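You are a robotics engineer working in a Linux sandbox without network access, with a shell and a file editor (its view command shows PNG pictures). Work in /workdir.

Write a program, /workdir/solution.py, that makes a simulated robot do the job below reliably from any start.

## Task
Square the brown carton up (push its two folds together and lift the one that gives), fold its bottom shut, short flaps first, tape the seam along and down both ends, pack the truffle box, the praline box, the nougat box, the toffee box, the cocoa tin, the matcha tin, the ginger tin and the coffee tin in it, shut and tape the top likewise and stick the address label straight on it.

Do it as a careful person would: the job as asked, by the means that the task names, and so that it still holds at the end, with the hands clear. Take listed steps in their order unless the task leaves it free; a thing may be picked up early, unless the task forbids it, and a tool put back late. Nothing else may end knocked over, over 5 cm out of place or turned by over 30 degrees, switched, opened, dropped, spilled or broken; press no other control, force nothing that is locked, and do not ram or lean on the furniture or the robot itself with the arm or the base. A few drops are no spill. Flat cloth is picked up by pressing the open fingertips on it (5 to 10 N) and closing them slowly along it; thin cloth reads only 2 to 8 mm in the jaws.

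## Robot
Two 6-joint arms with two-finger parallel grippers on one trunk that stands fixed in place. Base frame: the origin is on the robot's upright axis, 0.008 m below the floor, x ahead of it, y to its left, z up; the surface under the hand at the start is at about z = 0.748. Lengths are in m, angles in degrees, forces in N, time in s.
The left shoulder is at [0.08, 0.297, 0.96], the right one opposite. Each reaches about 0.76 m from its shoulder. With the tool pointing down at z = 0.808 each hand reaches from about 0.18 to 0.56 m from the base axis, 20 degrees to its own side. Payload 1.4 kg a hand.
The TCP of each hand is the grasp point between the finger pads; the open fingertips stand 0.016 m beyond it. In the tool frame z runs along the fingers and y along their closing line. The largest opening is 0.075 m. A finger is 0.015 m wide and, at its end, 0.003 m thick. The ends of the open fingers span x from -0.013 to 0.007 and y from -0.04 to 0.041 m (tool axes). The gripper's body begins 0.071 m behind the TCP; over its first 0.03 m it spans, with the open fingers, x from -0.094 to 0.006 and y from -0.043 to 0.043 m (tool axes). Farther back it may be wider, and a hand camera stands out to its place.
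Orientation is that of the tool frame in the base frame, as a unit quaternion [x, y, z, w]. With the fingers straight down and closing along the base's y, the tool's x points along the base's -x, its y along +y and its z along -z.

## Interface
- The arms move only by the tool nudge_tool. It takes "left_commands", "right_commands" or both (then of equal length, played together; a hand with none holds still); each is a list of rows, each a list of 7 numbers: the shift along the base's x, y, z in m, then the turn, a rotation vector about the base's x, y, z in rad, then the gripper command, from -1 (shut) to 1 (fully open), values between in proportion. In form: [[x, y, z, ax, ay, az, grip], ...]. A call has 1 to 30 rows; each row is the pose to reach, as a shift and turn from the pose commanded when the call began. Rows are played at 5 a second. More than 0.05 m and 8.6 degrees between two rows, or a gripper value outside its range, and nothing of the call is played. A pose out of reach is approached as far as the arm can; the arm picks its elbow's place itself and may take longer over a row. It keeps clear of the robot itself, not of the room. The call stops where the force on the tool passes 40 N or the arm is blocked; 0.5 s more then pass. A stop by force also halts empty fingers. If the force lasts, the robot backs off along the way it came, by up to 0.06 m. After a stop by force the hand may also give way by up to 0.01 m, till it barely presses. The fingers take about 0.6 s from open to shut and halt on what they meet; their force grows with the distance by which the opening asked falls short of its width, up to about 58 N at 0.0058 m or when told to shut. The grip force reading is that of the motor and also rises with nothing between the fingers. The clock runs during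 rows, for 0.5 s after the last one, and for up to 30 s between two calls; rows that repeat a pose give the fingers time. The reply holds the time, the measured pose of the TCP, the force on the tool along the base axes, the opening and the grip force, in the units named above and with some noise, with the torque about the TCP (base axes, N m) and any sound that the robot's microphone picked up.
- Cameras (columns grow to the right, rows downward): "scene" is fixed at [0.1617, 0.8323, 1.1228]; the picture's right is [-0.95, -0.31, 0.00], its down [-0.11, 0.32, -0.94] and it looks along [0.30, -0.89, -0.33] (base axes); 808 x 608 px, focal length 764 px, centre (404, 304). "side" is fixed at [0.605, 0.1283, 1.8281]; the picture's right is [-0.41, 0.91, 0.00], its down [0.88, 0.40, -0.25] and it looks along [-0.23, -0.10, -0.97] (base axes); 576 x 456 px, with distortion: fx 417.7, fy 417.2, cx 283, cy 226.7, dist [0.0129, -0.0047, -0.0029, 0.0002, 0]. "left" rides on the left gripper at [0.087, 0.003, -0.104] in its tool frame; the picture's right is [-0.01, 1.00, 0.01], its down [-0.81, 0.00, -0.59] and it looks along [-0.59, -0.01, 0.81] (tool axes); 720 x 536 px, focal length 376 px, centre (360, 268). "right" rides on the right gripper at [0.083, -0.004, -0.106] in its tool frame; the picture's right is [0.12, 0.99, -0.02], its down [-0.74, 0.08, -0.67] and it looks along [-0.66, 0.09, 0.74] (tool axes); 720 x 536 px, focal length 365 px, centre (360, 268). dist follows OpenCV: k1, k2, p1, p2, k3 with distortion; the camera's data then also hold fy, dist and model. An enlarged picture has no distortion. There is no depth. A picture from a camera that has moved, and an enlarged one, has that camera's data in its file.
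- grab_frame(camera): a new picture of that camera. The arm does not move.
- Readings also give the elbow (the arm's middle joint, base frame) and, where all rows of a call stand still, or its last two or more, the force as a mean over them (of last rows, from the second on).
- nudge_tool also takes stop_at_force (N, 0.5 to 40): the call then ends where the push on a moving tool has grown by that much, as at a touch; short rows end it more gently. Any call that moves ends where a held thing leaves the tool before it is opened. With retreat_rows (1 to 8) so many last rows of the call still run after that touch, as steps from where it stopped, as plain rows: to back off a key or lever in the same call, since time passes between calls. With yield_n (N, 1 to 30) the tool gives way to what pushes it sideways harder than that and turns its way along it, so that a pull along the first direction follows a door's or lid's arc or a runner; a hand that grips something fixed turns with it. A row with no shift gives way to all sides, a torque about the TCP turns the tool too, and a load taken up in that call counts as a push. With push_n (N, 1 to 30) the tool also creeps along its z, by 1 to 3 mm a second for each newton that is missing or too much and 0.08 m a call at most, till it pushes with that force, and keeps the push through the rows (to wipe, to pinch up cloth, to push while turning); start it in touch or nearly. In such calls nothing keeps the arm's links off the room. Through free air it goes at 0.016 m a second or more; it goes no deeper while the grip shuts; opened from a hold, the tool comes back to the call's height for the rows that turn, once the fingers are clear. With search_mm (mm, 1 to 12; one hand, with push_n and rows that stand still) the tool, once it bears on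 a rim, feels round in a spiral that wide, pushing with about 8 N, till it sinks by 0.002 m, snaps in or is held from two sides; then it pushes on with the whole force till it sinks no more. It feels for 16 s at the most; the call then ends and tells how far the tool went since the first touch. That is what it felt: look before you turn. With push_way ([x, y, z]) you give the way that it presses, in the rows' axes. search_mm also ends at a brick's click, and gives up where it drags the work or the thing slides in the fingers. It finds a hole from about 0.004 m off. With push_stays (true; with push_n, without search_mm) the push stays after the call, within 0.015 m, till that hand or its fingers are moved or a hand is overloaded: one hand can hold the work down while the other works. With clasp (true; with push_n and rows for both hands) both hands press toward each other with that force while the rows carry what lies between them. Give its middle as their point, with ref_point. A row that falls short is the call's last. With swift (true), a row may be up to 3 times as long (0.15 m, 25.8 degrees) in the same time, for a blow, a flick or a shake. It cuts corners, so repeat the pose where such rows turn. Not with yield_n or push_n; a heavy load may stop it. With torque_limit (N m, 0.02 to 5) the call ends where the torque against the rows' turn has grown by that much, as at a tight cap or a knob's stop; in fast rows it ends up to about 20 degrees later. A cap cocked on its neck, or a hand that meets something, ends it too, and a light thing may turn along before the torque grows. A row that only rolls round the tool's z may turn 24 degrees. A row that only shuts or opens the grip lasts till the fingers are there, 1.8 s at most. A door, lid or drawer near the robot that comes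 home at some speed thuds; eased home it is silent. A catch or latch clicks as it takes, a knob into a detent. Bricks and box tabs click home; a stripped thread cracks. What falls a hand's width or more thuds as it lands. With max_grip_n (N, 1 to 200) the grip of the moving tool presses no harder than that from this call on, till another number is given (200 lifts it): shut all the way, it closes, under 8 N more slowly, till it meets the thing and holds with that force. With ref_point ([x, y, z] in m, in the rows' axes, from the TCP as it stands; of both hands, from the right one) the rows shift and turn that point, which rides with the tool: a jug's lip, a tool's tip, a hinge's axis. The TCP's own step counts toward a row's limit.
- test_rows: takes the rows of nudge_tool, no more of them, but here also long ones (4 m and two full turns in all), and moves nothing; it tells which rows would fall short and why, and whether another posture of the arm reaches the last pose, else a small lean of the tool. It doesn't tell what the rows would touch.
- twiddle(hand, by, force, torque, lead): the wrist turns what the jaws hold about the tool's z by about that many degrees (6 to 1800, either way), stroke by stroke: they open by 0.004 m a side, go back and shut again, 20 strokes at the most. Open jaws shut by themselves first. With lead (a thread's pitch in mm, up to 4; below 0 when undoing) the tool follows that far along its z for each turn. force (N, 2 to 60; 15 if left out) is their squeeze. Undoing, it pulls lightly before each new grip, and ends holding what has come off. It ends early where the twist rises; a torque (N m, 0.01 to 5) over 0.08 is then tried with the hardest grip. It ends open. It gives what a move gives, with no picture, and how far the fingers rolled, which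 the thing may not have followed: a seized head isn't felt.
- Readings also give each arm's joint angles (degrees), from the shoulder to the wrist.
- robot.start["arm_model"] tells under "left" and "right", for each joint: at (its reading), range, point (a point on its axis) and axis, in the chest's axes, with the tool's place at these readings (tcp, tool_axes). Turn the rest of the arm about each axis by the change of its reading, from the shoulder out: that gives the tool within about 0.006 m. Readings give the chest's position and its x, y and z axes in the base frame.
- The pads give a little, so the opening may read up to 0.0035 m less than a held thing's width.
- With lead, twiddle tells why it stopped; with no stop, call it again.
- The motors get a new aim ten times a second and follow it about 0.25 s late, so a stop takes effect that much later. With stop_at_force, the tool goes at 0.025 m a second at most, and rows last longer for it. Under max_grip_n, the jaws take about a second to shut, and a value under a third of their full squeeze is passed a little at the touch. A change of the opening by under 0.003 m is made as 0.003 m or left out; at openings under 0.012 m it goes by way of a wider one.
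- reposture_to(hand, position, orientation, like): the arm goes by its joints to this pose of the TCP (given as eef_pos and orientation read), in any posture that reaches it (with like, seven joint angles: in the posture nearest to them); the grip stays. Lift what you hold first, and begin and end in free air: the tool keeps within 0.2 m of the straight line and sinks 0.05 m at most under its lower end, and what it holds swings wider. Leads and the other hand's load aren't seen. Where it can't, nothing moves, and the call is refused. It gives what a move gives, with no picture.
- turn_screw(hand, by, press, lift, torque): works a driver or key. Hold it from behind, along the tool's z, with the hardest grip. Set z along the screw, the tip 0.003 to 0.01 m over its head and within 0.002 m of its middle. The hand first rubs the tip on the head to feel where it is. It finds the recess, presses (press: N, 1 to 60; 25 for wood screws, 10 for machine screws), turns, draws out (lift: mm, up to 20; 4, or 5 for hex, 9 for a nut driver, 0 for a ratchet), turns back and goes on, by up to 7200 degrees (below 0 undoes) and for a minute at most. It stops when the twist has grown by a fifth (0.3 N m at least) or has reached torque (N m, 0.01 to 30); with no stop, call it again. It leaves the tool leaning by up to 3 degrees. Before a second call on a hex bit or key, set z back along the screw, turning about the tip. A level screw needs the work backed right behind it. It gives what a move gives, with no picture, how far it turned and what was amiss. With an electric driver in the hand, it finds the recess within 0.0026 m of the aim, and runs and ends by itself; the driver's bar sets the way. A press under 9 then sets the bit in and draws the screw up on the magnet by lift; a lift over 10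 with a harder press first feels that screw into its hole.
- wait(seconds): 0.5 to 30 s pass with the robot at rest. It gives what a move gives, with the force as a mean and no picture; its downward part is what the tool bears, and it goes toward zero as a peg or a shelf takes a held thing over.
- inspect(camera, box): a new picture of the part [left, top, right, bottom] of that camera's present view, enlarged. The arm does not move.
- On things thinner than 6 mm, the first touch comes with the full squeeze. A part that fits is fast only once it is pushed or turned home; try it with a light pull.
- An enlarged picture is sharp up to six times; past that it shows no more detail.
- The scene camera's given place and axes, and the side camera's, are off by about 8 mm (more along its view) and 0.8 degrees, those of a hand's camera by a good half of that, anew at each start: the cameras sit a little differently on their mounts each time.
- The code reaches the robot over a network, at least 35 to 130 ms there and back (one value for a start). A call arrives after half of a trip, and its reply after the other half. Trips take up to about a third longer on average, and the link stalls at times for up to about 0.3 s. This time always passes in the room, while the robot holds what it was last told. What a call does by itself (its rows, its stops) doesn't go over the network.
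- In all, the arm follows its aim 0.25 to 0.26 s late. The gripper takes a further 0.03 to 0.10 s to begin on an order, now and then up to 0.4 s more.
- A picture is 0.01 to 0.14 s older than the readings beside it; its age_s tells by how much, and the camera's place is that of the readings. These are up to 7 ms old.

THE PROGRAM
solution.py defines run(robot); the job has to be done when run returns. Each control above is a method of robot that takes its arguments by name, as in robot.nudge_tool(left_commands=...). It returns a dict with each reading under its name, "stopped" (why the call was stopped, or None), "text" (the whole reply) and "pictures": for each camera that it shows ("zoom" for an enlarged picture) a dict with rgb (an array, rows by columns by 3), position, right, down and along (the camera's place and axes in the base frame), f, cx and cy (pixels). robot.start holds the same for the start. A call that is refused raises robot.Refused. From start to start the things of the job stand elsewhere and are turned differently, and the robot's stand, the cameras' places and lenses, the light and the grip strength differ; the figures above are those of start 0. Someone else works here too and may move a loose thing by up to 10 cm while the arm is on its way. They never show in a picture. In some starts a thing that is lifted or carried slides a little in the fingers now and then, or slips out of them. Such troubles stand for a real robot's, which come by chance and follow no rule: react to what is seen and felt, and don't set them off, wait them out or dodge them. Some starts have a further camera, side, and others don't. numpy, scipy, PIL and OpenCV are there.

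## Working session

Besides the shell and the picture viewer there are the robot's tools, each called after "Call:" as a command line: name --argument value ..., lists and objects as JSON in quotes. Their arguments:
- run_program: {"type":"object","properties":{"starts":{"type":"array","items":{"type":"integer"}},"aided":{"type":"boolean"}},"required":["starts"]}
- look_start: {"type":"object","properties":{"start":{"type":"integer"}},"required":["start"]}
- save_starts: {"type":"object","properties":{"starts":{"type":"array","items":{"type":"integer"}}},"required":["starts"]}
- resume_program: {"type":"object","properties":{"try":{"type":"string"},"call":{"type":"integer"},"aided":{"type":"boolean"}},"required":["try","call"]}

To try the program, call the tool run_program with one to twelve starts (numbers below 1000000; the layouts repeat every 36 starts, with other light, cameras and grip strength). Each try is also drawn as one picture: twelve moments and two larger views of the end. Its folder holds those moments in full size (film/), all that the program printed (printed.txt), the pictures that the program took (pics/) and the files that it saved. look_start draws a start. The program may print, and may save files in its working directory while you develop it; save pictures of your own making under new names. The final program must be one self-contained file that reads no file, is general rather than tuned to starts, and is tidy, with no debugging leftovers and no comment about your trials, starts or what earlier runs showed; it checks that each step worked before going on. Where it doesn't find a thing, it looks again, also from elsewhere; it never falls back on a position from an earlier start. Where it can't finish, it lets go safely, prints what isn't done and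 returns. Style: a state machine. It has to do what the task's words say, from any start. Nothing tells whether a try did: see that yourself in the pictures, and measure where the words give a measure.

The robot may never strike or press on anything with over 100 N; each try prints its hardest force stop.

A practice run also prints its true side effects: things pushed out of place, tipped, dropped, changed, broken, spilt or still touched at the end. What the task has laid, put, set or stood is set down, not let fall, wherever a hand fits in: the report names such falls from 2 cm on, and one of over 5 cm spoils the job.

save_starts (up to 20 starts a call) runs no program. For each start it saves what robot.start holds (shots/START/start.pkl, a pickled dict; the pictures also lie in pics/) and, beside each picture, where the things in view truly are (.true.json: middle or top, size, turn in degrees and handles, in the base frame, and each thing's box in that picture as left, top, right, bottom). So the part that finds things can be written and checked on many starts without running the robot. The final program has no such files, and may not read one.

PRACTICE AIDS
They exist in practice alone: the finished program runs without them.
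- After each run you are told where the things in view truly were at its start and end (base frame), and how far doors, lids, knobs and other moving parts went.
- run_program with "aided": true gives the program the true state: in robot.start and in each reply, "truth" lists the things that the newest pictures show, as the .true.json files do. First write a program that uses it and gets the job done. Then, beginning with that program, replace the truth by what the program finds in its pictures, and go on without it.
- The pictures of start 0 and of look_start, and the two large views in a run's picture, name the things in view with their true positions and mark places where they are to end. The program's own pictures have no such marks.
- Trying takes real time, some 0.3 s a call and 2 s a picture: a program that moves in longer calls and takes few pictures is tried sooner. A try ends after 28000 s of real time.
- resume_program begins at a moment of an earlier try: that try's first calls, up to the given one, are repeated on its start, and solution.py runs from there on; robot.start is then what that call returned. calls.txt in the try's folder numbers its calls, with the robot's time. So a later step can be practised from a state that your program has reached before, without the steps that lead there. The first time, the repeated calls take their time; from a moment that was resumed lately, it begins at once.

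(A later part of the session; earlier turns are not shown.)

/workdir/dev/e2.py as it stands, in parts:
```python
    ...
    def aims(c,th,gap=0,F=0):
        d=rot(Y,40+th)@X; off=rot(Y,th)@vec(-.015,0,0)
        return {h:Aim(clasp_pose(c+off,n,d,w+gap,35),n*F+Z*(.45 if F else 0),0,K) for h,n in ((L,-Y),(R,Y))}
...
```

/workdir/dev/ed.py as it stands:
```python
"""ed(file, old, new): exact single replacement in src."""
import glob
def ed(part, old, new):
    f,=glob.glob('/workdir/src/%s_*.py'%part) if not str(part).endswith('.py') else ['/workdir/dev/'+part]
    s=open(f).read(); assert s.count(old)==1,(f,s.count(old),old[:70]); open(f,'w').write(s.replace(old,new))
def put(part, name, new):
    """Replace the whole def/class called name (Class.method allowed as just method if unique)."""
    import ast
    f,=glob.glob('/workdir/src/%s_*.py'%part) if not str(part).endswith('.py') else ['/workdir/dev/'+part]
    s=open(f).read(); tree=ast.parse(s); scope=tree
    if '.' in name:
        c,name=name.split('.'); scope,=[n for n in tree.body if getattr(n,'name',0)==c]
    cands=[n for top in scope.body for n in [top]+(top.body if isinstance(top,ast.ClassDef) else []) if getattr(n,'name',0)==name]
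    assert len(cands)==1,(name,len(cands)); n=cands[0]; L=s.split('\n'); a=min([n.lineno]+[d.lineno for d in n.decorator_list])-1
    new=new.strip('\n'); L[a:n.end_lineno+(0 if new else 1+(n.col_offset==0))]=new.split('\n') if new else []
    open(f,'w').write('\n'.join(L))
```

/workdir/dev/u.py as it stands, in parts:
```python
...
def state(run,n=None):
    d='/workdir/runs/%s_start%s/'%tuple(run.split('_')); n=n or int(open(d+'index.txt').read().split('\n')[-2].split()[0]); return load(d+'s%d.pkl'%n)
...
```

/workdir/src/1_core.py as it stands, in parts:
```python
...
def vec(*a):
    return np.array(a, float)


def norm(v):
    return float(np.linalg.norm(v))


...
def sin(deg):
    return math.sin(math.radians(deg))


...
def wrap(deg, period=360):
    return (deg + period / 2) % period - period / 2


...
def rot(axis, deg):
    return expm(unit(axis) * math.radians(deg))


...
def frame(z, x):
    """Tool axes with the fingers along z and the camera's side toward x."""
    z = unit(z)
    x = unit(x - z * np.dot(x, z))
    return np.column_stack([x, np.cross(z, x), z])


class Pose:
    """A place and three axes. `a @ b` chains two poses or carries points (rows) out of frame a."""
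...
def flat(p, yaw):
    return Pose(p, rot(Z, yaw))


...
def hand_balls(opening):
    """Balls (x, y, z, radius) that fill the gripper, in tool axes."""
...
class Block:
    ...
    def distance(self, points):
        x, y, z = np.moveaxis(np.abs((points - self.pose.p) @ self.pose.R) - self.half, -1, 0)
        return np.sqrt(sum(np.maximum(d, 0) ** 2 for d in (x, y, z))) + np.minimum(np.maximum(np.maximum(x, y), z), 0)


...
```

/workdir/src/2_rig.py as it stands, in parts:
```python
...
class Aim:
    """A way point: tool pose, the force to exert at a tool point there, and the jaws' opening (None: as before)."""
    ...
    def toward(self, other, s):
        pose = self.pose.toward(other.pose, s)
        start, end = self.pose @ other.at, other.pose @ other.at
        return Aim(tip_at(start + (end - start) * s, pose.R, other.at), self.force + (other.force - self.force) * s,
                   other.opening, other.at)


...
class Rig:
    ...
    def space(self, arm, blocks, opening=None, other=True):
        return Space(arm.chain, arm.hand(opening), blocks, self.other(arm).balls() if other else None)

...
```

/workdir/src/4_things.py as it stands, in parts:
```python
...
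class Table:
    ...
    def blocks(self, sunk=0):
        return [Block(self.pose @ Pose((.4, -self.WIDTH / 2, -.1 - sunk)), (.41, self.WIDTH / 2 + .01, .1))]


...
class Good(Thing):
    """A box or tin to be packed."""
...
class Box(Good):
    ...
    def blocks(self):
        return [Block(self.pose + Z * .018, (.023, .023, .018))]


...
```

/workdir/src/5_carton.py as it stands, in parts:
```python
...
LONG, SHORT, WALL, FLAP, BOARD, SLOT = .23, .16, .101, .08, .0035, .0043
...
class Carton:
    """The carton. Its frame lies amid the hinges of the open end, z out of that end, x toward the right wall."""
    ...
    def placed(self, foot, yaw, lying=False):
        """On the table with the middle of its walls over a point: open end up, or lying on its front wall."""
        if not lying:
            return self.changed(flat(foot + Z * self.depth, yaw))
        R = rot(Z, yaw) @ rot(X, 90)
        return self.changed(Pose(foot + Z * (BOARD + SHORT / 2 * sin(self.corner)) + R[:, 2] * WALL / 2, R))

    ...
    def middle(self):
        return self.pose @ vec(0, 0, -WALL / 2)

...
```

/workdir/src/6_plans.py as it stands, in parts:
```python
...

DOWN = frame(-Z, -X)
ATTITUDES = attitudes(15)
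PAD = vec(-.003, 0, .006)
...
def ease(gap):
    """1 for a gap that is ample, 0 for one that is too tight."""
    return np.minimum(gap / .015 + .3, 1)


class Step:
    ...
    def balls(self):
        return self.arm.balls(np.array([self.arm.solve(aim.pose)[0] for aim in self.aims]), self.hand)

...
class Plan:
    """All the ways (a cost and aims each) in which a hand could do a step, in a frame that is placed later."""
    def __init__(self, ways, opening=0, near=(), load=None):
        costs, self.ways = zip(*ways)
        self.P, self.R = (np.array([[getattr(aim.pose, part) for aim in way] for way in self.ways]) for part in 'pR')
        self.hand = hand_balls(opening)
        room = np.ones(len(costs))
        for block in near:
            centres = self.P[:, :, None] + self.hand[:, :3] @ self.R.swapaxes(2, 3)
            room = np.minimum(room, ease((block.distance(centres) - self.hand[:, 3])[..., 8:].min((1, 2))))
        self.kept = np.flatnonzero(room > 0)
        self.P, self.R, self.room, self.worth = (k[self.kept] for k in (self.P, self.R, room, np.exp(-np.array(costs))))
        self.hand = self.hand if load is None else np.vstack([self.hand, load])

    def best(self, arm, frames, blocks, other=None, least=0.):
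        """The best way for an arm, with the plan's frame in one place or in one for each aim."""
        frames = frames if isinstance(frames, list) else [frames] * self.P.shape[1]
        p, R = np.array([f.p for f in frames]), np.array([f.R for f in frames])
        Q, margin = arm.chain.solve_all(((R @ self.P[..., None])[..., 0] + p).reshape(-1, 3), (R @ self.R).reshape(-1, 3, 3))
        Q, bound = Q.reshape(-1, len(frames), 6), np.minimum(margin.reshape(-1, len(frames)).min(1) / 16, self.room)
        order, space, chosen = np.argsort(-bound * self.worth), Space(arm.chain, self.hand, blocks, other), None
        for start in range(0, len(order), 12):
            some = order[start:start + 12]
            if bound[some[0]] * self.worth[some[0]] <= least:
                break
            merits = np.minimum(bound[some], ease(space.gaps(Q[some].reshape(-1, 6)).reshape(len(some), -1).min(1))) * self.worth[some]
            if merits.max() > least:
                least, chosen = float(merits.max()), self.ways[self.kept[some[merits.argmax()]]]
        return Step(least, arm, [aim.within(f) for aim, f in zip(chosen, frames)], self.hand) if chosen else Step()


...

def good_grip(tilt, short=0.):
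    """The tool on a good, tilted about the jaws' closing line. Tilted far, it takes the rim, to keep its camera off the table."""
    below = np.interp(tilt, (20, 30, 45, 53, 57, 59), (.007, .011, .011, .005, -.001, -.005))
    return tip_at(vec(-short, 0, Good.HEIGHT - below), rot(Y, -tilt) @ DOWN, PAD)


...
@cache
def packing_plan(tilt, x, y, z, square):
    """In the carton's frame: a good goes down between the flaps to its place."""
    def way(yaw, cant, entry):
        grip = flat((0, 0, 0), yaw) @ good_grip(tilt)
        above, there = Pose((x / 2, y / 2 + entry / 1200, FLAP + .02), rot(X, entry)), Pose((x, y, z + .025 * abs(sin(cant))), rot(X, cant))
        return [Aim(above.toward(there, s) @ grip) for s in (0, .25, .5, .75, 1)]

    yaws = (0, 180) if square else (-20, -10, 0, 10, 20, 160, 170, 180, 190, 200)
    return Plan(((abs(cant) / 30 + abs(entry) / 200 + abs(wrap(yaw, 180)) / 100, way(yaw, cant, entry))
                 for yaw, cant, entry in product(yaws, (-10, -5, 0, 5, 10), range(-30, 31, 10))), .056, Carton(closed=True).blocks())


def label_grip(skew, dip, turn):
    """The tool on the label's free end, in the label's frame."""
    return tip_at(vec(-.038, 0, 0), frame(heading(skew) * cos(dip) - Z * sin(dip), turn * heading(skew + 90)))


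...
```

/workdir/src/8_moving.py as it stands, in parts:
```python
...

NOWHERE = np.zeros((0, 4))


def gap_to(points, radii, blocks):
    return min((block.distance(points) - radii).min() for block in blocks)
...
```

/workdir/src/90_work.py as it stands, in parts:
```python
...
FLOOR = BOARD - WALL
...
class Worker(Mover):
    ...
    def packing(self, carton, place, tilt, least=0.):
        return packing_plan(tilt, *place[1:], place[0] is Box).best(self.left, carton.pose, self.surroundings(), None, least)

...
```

View /tmp/g.png

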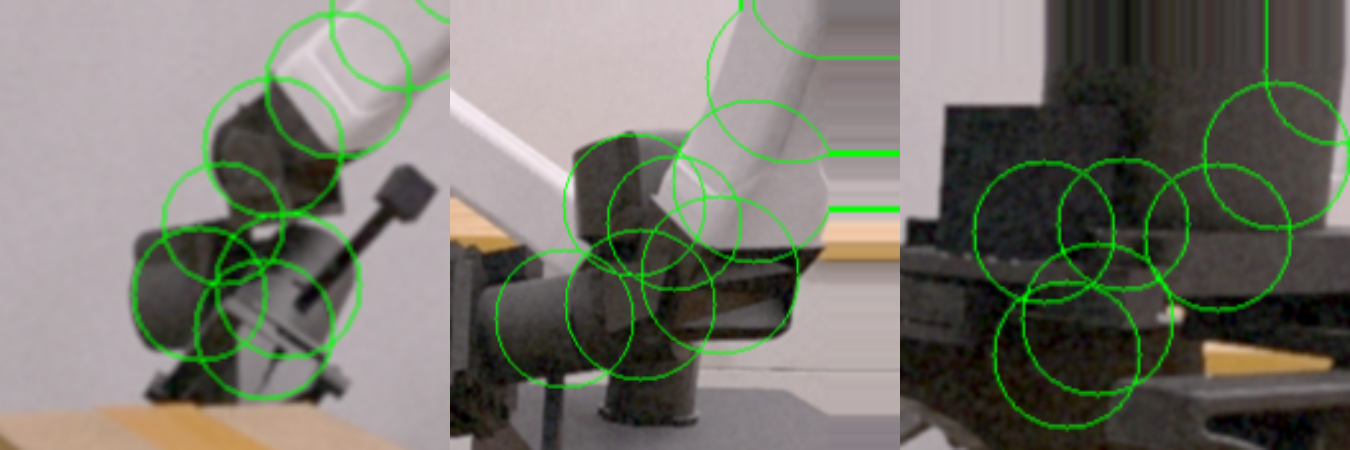

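```bash
cd /workdir/dev; ./q <<'E'
from ed import *
ed(6,"        self.hand = hand_balls(opening)\n        room =","        self.hand, self.near = hand_balls(opening), near\n        room =")
ed(6,'''            merits = np.minimum(bound[some], ease(space.gaps(Q[some].reshape(-1, 6)).reshape(len(some), -1).min(1))) * self.worth[some]
''','''            gaps = space.gaps(Q[some].reshape(-1, 6)).reshape(len(some), -1).min(1)
            centres, radii = arm.chain.balls(Q[some].reshape(-1, 6), NOWHERE)
            centres = (centres.reshape(len(some), len(frames), -1, 3) - p[:, None]) @ R
            for block in self.near:
                gaps = np.minimum(gaps, (block.distance(centres) - radii).min((1, 2)))
            merits = np.minimum(bound[some], ease(gaps)) * self.worth[some]
''')
ed(8,"NOWHERE = np.zeros((0, 4))\n\n\n","")
ed(6,"DOWN = frame(-Z, -X)\n","DOWN, NOWHERE = frame(-Z, -X), np.zeros((0, 4))\n")
put(6,'packing_plan','''@cache
def packing_plan(tilt, x, y, z, square):
    """In the carton's frame: a good goes down between the flaps to its place, in five aims.

    Then the hand rises off it, and by a box it comes down again, on the side of the carton's middle.
    """
    def way(yaw, cant, entry):
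        grip = flat((0, 0, 0), yaw) @ good_grip(tilt, OFF_MIDDLE)
        above, there = Pose((x / 2, y / 2 + entry / 1200, FLAP + .02), rot(X, entry)), Pose((x, y, z + .025 * abs(sin(cant))), rot(X, cant))
        after = [(0, .026), (-1.75 * y, .026), (-1.75 * y, .005), (-y, .005)][:4 if square else 1]
        return [Aim(above.toward(there, s) @ grip) for s in (0, .25, .5, .75, 1)] + [Aim(there @ grip + vec(0, *k)) for k in after]

    yaws = (0, 180) if square else (-20, -10, 0, 10, 20, 160, 170, 180, 190, 200)
    return Plan(((abs(cant) / 30 + abs(entry) / 200 + abs(wrap(yaw, 180)) / 100, way(yaw, cant, entry))
                 for yaw, cant, entry in product(yaws, (-8, -4, 0, 4, 8), range(-30, 31, 10))), .056, Carton(closed=True).blocks())
''')
ed(6,"def good_grip(tilt","OFF_MIDDLE = .008\n\n\ndef good_grip(tilt")
from u import *
job=state('068_1',429); c=job.carton
P=[(Box, x, y, FLOOR) for x in (-.026, .026) for y in (.02, -.02)] + [(Tin, x, 0, FLOOR) for x in (-.027, .027)] + [(Tin, 0, y, FLOOR + Good.HEIGHT) for y in (.03, -.03)]
for foot,yaw in (((.42,.05),-120),((.42,.05),-130),((.42,.11),-115),((.46,.11),-115),((.46,.05),-120),((.39,.05),-125)):
    s=c.placed(vec(*foot,job.table.z),yaw); print(foot,yaw,'r %.2f'%norm((s.foot-job.left.chain.base)[:2]))
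    for tilt in (-10,-5,0,5,10): print('  ',tilt,['%d'%max(0,100*job.packing(s,p,tilt).merit) for p in P])
E
grep -n "@cache" -A1 ../src/6_plans.py | grep -c "@cache"; grep -n -B2 "def packing_plan" ../src/6_plans.py
```

```text
(0.42, 0.05) -120 r 0.43
   -10 ['0', '0', '0', '0', '0', '0', '64', '59']
   -5 ['0', '0', '0', '0', '0', '0', '67', '61']
   0 ['18', '28', '18', '28', '30', '30', '52', '52']
   5 ['14', '25', '18', '25', '61', '61', '4', '4']
   10 ['8', '8', '8', '8', '30', '32', '0', '0']
(0.42, 0.05) -130 r 0.43
   -10 ['0', '0', '0', '0', '0', '0', '64', '59']
   -5 ['0', '0', '0', '0', '0', '0', '67', '61']
   0 ['18', '28', '18', '28', '30', '30', '52', '52']
   5 ['19', '25', '14', '25', '61', '61', '4', '4']
   10 ['8', '8', '8', '8', '32', '30', '0', '0']
(0.42, 0.11) -115 r 0.40
   -10 ['0', '0', '0', '0', '0', '0', '64', '59']
   -5 ['0', '0', '0', '0', '0', '0', '67', '61']
   0 ['18', '28', '18', '28', '30', '30', '52', '52']
   5 ['14', '26', '17', '26', '61', '61', '4', '4']
   10 ['8', '9', '8', '9', '30', '33', '0', '0']
(0.46, 0.11) -115 r 0.44
   -10 ['0', '0', '0', '0', '0', '0', '64', '59']
   -5 ['0', '0', '0', '0', '0', '0', '64', '61']
   0 ['18', '28', '18', '28', '30', '30', '45', '52']
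   5 ['14', '25', '15', '25', '61', '61', '4', '4']
   10 ['8', '8', '8', '8', '30', '30', '0', '0']
(0.46, 0.05) -120 r 0.47
   -10 ['0', '0', '0', '0', '0', '0', '61', '57']
   -5 ['0', '0', '0', '0', '0', '0', '64', '57']
   0 ['18', '28', '18', '28', '30', '30', '48', '41']
   5 ['14', '25', '15', '25', '58', '58', '4', '4']
   10 ['8', '8', '8', '8', '30', '30', '0', '0']
(0.39, 0.05) -125 r 0.41
   -10 ['0', '0', '0', '0', '0', '0', '64', '59']
   -5 ['0', '0', '0', '0', '0', '0', '67', '61']
   0 ['18', '28', '18', '28', '30', '30', '52', '52']
   5 ['14', '25', '16', '25', '61', '61', '4', '4']
   10 ['8', '9', '8', '9', '30', '31', '0', '0']
15
279-
280-@cache
281:def packing_plan(tilt, x, y, z, square):
```

```bash
cd /workdir; wc -l src/*
```

```text
   309 src/1_core.py
   256 src/2_rig.py
   283 src/3_see.py
   158 src/4_things.py
    80 src/5_carton.py
   305 src/6_plans.py
   196 src/7_cell.py
   312 src/8_moving.py
   372 src/90_work.py
   216 src/91_job.py
     6 src/mk.sh
  2493 total
```

```bash
cd /workdir; cat src/6_plans.py
```

```text
# ---------------------------------------------------------------- choosing how a hand does a step

def attitudes(step, steepest=90):
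    """Tool axes that point down or lean up to so far, with every roll."""
    return np.array([rot(heading(toward), lean) @ DOWN @ rot(Z, roll) for lean in range(0, steepest + 1, step)
                     for toward in np.linspace(0, 360, max(1, round(360 / step * sin(lean))), endpoint=False)
                     for roll in range(0, 360, step)])


DOWN, NOWHERE = frame(-Z, -X), np.zeros((0, 4))
ATTITUDES = attitudes(15)
PAD = vec(-.003, 0, .006)
FINGER_TIP = np.array([(x, y, .016) for x in (-.013, .007) for y in (-.0023, .0023)])


def touch(point, R, way, force=0):
    """The shut fingertips bear on a point, with the corner or edge that is foremost along a way."""
    ahead = FINGER_TIP @ (way @ R)
    at = FINGER_TIP[ahead > ahead.max() - 1e-4].mean(0)
    return Aim(tip_at(point, R, at), way * force, None, at)


def ease(gap):
    """1 for a gap that is ample, 0 for one that is too tight."""
    return np.minimum(gap / .015 + .3, 1)


class Step:
    """One hand's way through a step. Its merit is 1 at best, and 0 or less where it can't be done."""

    def __init__(self, merit=-1., arm=None, aims=(), hand=None):
        self.merit, self.arm, self.aims, self.hand = merit, arm, aims, hand

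    @cached_property
    def balls(self):
        return self.arm.balls(np.array([self.arm.solve(aim.pose)[0] for aim in self.aims]), self.hand)

    @property
    def swept(self):
        """Centres and radii of all the room that the arm needs on the way."""
        centres, radii = self.balls
        return centres.reshape(1, -1, 3), np.tile(radii, len(centres))


class Plan:
    """All the ways (a cost and aims each) in which a hand could do a step, in a frame that is placed later."""

    def __init__(self, ways, opening=0, near=(), load=None):
        costs, self.ways = zip(*ways)
        self.P, self.R = (np.array([[getattr(aim.pose, part) for aim in way] for way in self.ways]) for part in 'pR')
        self.hand, self.near = hand_balls(opening), near
        room = np.ones(len(costs))
        for block in near:
            centres = self.P[:, :, None] + self.hand[:, :3] @ self.R.swapaxes(2, 3)
            room = np.minimum(room, ease((block.distance(centres) - self.hand[:, 3])[..., 8:].min((1, 2))))
        self.kept = np.flatnonzero(room > 0)
        self.P, self.R, self.room, self.worth = (k[self.kept] for k in (self.P, self.R, room, np.exp(-np.array(costs))))
        self.hand = self.hand if load is None else np.vstack([self.hand, load])

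    def best(self, arm, frames, blocks, other=None, least=0.):
        """The best way for an arm, with the plan's frame in one place or in one for each aim."""
        frames = frames if isinstance(frames, list) else [frames] * self.P.shape[1]
        p, R = np.array([f.p for f in frames]), np.array([f.R for f in frames])
        Q, margin = arm.chain.solve_all(((R @ self.P[..., None])[..., 0] + p).reshape(-1, 3), (R @ self.R).reshape(-1, 3, 3))
        Q, bound = Q.reshape(-1, len(frames), 6), np.minimum(margin.reshape(-1, len(frames)).min(1) / 16, self.room)
        order, space, chosen = np.argsort(-bound * self.worth), Space(arm.chain, self.hand, blocks, other), None
        for start in range(0, len(order), 12):
            some = order[start:start + 12]
            if bound[some[0]] * self.worth[some[0]] <= least:
                break
            gaps = space.gaps(Q[some].reshape(-1, 6)).reshape(len(some), -1).min(1)
            centres, radii = arm.chain.balls(Q[some].reshape(-1, 6), NOWHERE)
            centres = (centres.reshape(len(some), len(frames), -1, 3) - p[:, None]) @ R
            for block in self.near:
                gaps = np.minimum(gaps, (block.distance(centres) - radii).min((1, 2)))
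            merits = np.minimum(bound[some], ease(gaps)) * self.worth[some]
            if merits.max() > least:
                least, chosen = float(merits.max()), self.ways[self.kept[some[merits.argmax()]]]
        return Step(least, arm, [aim.within(f) for aim, f in zip(chosen, frames)], self.hand) if chosen else Step()


def finest(steps):
    return max(steps, key=lambda step: step.merit)


def pick_best(choices, merit, enough=1.):
    """Of (worth, choice) pairs, the choice for which worth times merit(choice, least) is most, or None."""
    best, chosen = 0, None
    for worth, choice in sorted(choices, key=lambda pair: -pair[0]):
        if worth * enough <= best * 1.05:
            break
        value = worth * min(merit(choice, best / worth), enough)
        if value > best:
            best, chosen = value, choice
    return chosen


# ---------------------------------------------------------------- the ways of each step

OPENING = ((9, 18), (18, 15), (30, 9), (45, 6), (60, 4), (75, 3), (90, 2.5))
BENDING = (90, 100, 110, 120, 130, 138)


@cache
def squaring_plan(side, off, start):
    """The frame lies on the table under the left fold, x toward the right one.

    The aims: over the table, beside the fold, at it, through the corner angles of OPENING, then those of BENDING.
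    The left fingertips bear on the lower board of their fold, the right fingers' flank on the upper board of theirs.
    """
    angles = [start] + [max(a, start) for a, _ in OPENING]

    def way(turn, tilt):
        def tip(x, z, lean, force, down=0):
            return touch(vec(x, off, z), rot(X, tilt) @ rot(Y, -side * lean) @ frame(-Z, turn * Y), -Z).exerting((side * force, 0, -down))

        forces = np.interp(angles, *zip(*OPENING))
        if side > 0:
            opening = [tip(-BOARD * sin(a), .001, np.interp(a, (30, 75), (24, 34)), force, force / 6) for a, force in zip(angles, forces)]
            bending = [tip(-.007, .05, 40, 0)] + [tip(-.006, .05, 58, a / 35) for a in BENDING]
        else:
            opening = [tip(LONG + .001 + SHORT * cos(a) + BOARD * sin(a), max(SHORT * sin(a) - .004 - a / 9000, .003), 7, force)
                       for a, force in zip(angles, forces)]
            bending = [tip(LONG + (.007 - .05 * cos(a)) / sin(a) + .14 * cos(a), .14 * sin(a), 24, a / 35) for a in (90, *BENDING)]
        beside = opening[0].exerting() + -X * side * .016
        return [beside + Z * .02, beside, *opening, *bending]

    return Plan((abs(tilt) / 25, way(turn, tilt)) for turn in (1, -1) for tilt in range(-30, 31, 10))


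@cache
def sliding_plan(side, corner, lying, closed, *folds):
    """The frame lies on the table under the carton's middle: the fingertips bear on one end of it, low if it lies."""
    carton = Carton(Pose(), corner, closed, dict(zip(ENDS + SIDES, folds))).placed(vec(0, 0, 0), 0, lying)
    end, inward = X * (-side * (LONG / 2 + BOARD) - lying * cos(corner) * SHORT / 2), X * side
    if lying:
        touches = [(abs(tilt) / 40 + lean / 200, touch(end + Z * .0045, rot(X, tilt) @ rot(Y, -side * lean) @ frame(-Z, turn * Y), -Z))
                   for turn, tilt, lean in product((1, -1), range(-30, 31, 10), range(25, 66, 10))]
    else:
        touches = [(cost, touch(end + Z * (carton.depth - .028), R, inward)) for cost, R in clasping(side, .05)]
    return Plan(((cost, [aim + (Z * .02 - inward * .025), aim + inward * -.015, aim + inward * .004] + [aim.exerting(inward * 5)] * 5)
                 for cost, aim in touches), 0, carton.blocks())


def clasping(side, least=.3):
    """Costs and tool axes with which one corner of the fingertips bears on an end wall."""
    return [(.4 - min(abs(R[0, 0]), .3) - .1 * R[0, 2] * side, R) for R in ATTITUDES if R[0, 2] * side > least]


@cache
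def pinch_plan(side, corner, leads):
    """In the carton's frame: the jaws come over a flap's free edge, then hold it, bent outward by each of the leads."""
    carton = Carton(corner=corner)
    hinge, half = carton.hinge(side)

    def way(turn, slant, off, share):
        poses = [hinge @ Pose((BOARD / 2, off, .057), rot(Y, lead * share) @ rot(X, slant) @ frame(-Z, turn * Y)) for lead in leads]
        return [Aim(pose) for pose in [poses[0].back(.05 / cos(slant) ** .5), *poses]]

    ways = ((abs(slant) / 400 + abs(off) * 3 + abs(share - 1) / 5, way(turn, slant, off, share)) for turn, slant, off, share in product(
        (1, -1), range(-60, 61, 12), np.linspace(-.4, .4, 5) * half, (.5, 1, 1.4) if any(leads) else (1,)))
    return Plan(ways, .04, carton.blocks([side]) + [Block(hinge @ Pose((BOARD / 2, 0, .03)), (0, half, .03))])


@cache
def edge_plan(side, start=0):
    """In the carton's frame: the fingertips lie across a flap's free edge and press it down along its arc."""
    carton = Carton(folds=dict.fromkeys(ENDS, 95 * (side in SIDES)) | {'front': 45 * (side == 'back')})
    hinge, half = carton.hinge(side)
    force, lowest = (9, -.045) if side in ENDS else (13, .003)
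    arc = [(rot(Y, -a) @ vec(BOARD * min(.5 + a / 60, 1), 0, FLAP) + X * .008 * (a / 52) ** 2, np.interp(a, (25, 52), (force, 4)))
           for a in [start] + [a for a in (6, 13, 22, 32, 42, 52) if a > start + 4]]
    points = [(arc[0][0] + Z * .014, 0), *arc, *((vec(-.056, 0, z), 4) for z in np.linspace(.03, lowest, 5 if side in ENDS else 3))]
    ways = ((abs(lean) / 300 + abs(off) * 2 + abs(skew) / 120,
             [Aim(tip_at(p + Y * off, rot(Z, skew) @ rot(X, lean) @ frame(-Z, X)), -Z * f).within(hinge) for p, f in points])
            for lean, skew, off in product(range(-40, 41, 10), range(-30, 31, 15), np.linspace(-.5, .5, 5) * half))
    return Plan(ways, 0, carton.blocks([side] + ['front'] * (side == 'back')))


@cache
def squeeze_plan(side):
    """In the carton's frame: the open jaws come down astride an end wall and its bent flap, and close on both."""
    carton = Carton(folds=dict.fromkeys(ENDS, 70))
    points = ((-.012, .05, 0), (-.012, 0, 3), (-.012, -.03, 3), (-.003, -.03, 0))

    def way(turn, lean, tilt, off):
        R = rot(X, lean) @ rot(Y, tilt) @ frame(-Z, turn * Y)
        return [Aim(tip_at(vec(x, off, z), R), -Z * f).within(carton.hinge(side)[0]) for x, z, f in points]

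    return Plan(((abs(k[1]) / 200 + abs(k[2]) / 70 + abs(k[3]) * 2, way(*k)) for k in product(
        (1, -1), range(-40, 41, 10), (-10, 0, 10), (-.04, -.02, 0, .02, .04))), Arm.FULL, carton.blocks([side]))


@cache
def shutting_plan():
    """In the carton's frame: the open hand comes down astride the seam's left end and holds both long flaps shut."""
    def way(lean):
        R = rot(Y, lean) @ DOWN
        return [touch(vec(-.08, 0, BOARD + z), R, -Z).exerting(-Z * force, opening) for z, force, opening in (
            (.075, 0, .075), (.04, 2, .075), (.02, 6, .075), (.01, 8, .06), (0, 10, .05), (0, 14, .05))]

    return Plan(((abs(lean + 10) / 200, way(lean)) for lean in range(-50, 31, 10)), Arm.FULL, Carton(folds=SHUT).blocks(SIDES))


SHUT = dict.fromkeys(ENDS + SIDES, 90)
STEADY = ((-.04, .06), (0, .06), (.04, .06))


@cache
def dab_plan(*points):
    """In the carton's frame: the shut fingertips come down on one of these points of its top."""
    return Plan(((.7 * (1 + R[2, 2]) + abs(R[2, 0]) * .2, [touch(vec(*p, BOARD), R, -Z)]) for p in points for R in attitudes(15, 60)),
                0, Carton(folds=SHUT).blocks())


def gun_grip(reverse):
    """The tool on the gun's handle; reversed, its camera is on the side of the roll."""
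    return Pose((-.045 if reverse else -.065, -.0175, .026), frame(sin(20) * X - cos(20) * Z, X if reverse else -X))


@cache
def gun_plan(reverse):
    return Plan([(0, [Aim(gun_grip(reverse) + Z * .06), Aim(gun_grip(reverse))])], .045)


@cache
def nudging_plan(far):
    """In the gun's frame: the fingertips come down behind the roll and push it ahead."""
    return Plan((1 + R[2, 2] + abs(R[0, 0]) / 4, [touch(vec(x, .016, z), R, X) for x, z in ((-.035, .08), (-.035, .03), (far - .018, .03))])
                for R in attitudes(15, 30) if R[0, 2] > .1 and abs(R[0, 0]) < .5)


def rolling(grip, x, z, pitch, force=(0, 0, 0)):
    """In the carton's frame: the gun's roller on the line of the seam, the gun pitched about it."""
    R = rot(Y, pitch + 90) @ rot(X, 90)
    return Aim(tip_at(vec(x, 0, z), R, Gun.ROLLER) @ grip, force, None, grip.inv() @ Gun.ROLLER)


AT_WALL, ON_TOP = LONG / 2 + BOARD + Gun.ROLLER_RADIUS, BOARD + Gun.ROLLER_RADIUS
TAPING = ((AT_WALL + .03, -.053, 10), (AT_WALL, -.053, 10), (AT_WALL, .01, 10), (.06, ON_TOP, 0), (0, ON_TOP, -10),
          (-.05, ON_TOP, -25), (-.1, ON_TOP, -52), (-AT_WALL, .005, -55), (-AT_WALL, -.073, -55), (-AT_WALL - .03, -.073, -34))


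@cache
def taping_plan(first=0):
    grip = gun_grip(True)
    return Plan([(0, [rolling(grip, *k) for k in TAPING[first:]])], .02, load=Gun('').balls(grip.inv()))


PIVOT = vec(0, -.0575, -.0225)


@cache
def pivot_plan(side):
    """The frame lies amid the two fingertips that hold the carton by its end walls."""
    wall = -X * side * (LONG / 2 + BOARD)
    return Plan(((cost, [touch(wall, R, X * side)] * 7) for cost, R in clasping(side)), 0, [Block(Pose(), (LONG / 2 + BOARD, .2, .2))])


OFF_MIDDLE = .008


def good_grip(tilt, short=0.):
    """The tool on a good, tilted about the jaws' closing line. Tilted far, it takes the rim, to keep its camera off the table."""
    below = np.interp(tilt, (20, 30, 45, 53, 57, 59), (.007, .011, .011, .005, -.001, -.005))
    return tip_at(vec(-short, 0, Good.HEIGHT - below), rot(Y, -tilt) @ DOWN, PAD)


@cache
def picking_plan(square, tilt, short=0., askew=False):
    """In a good's frame: from above to the grip. A box is taken by its faces, unless that may be askew."""
    grip = good_grip(tilt, short)
    yaws = range(0, 360, 90 if square and not askew else 10)
    return Plan(((square * abs(wrap(yaw, 90)) / 25, [Aim(pose).within(flat((0, 0, 0), yaw)) for pose in (grip.back(.02) + Z * .035, grip)])
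                 for yaw in yaws), .066)


@cache
def packing_plan(tilt, x, y, z, square):
    """In the carton's frame: a good goes down between the flaps to its place, in five aims.

    Then the hand rises off it, and by a box it comes down again, on the side of the carton's middle.
    """
    def way(yaw, cant, entry):
        grip = flat((0, 0, 0), yaw) @ good_grip(tilt, OFF_MIDDLE)
        above, there = Pose((x / 2, y / 2 + entry / 1200, FLAP + .02), rot(X, entry)), Pose((x, y, z + .025 * abs(sin(cant))), rot(X, cant))
        after = [(0, .026), (-1.75 * y, .026), (-1.75 * y, .005), (-y, .005)][:4 if square else 1]
        return [Aim(above.toward(there, s) @ grip) for s in (0, .25, .5, .75, 1)] + [Aim(there @ grip + vec(0, *k)) for k in after]

    yaws = (0, 180) if square else (-20, -10, 0, 10, 20, 160, 170, 180, 190, 200)
    return Plan(((abs(cant) / 30 + abs(entry) / 200 + abs(wrap(yaw, 180)) / 100, way(yaw, cant, entry))
                 for yaw, cant, entry in product(yaws, (-8, -4, 0, 4, 8), range(-30, 31, 10))), .056, Carton(closed=True).blocks())


def label_grip(skew, dip, turn):
    """The tool on the label's free end, in the label's frame."""
    return tip_at(vec(-.038, 0, 0), frame(heading(skew) * cos(dip) - Z * sin(dip), turn * heading(skew + 90)))


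@cache
def label_plan(*how):
    grip = label_grip(*how)
    return Plan([(0, [Aim(grip + -heading(how[0] / 2) * .04), Aim(grip), Aim(grip + vec(-.045, 0, .05))])], .02)
```

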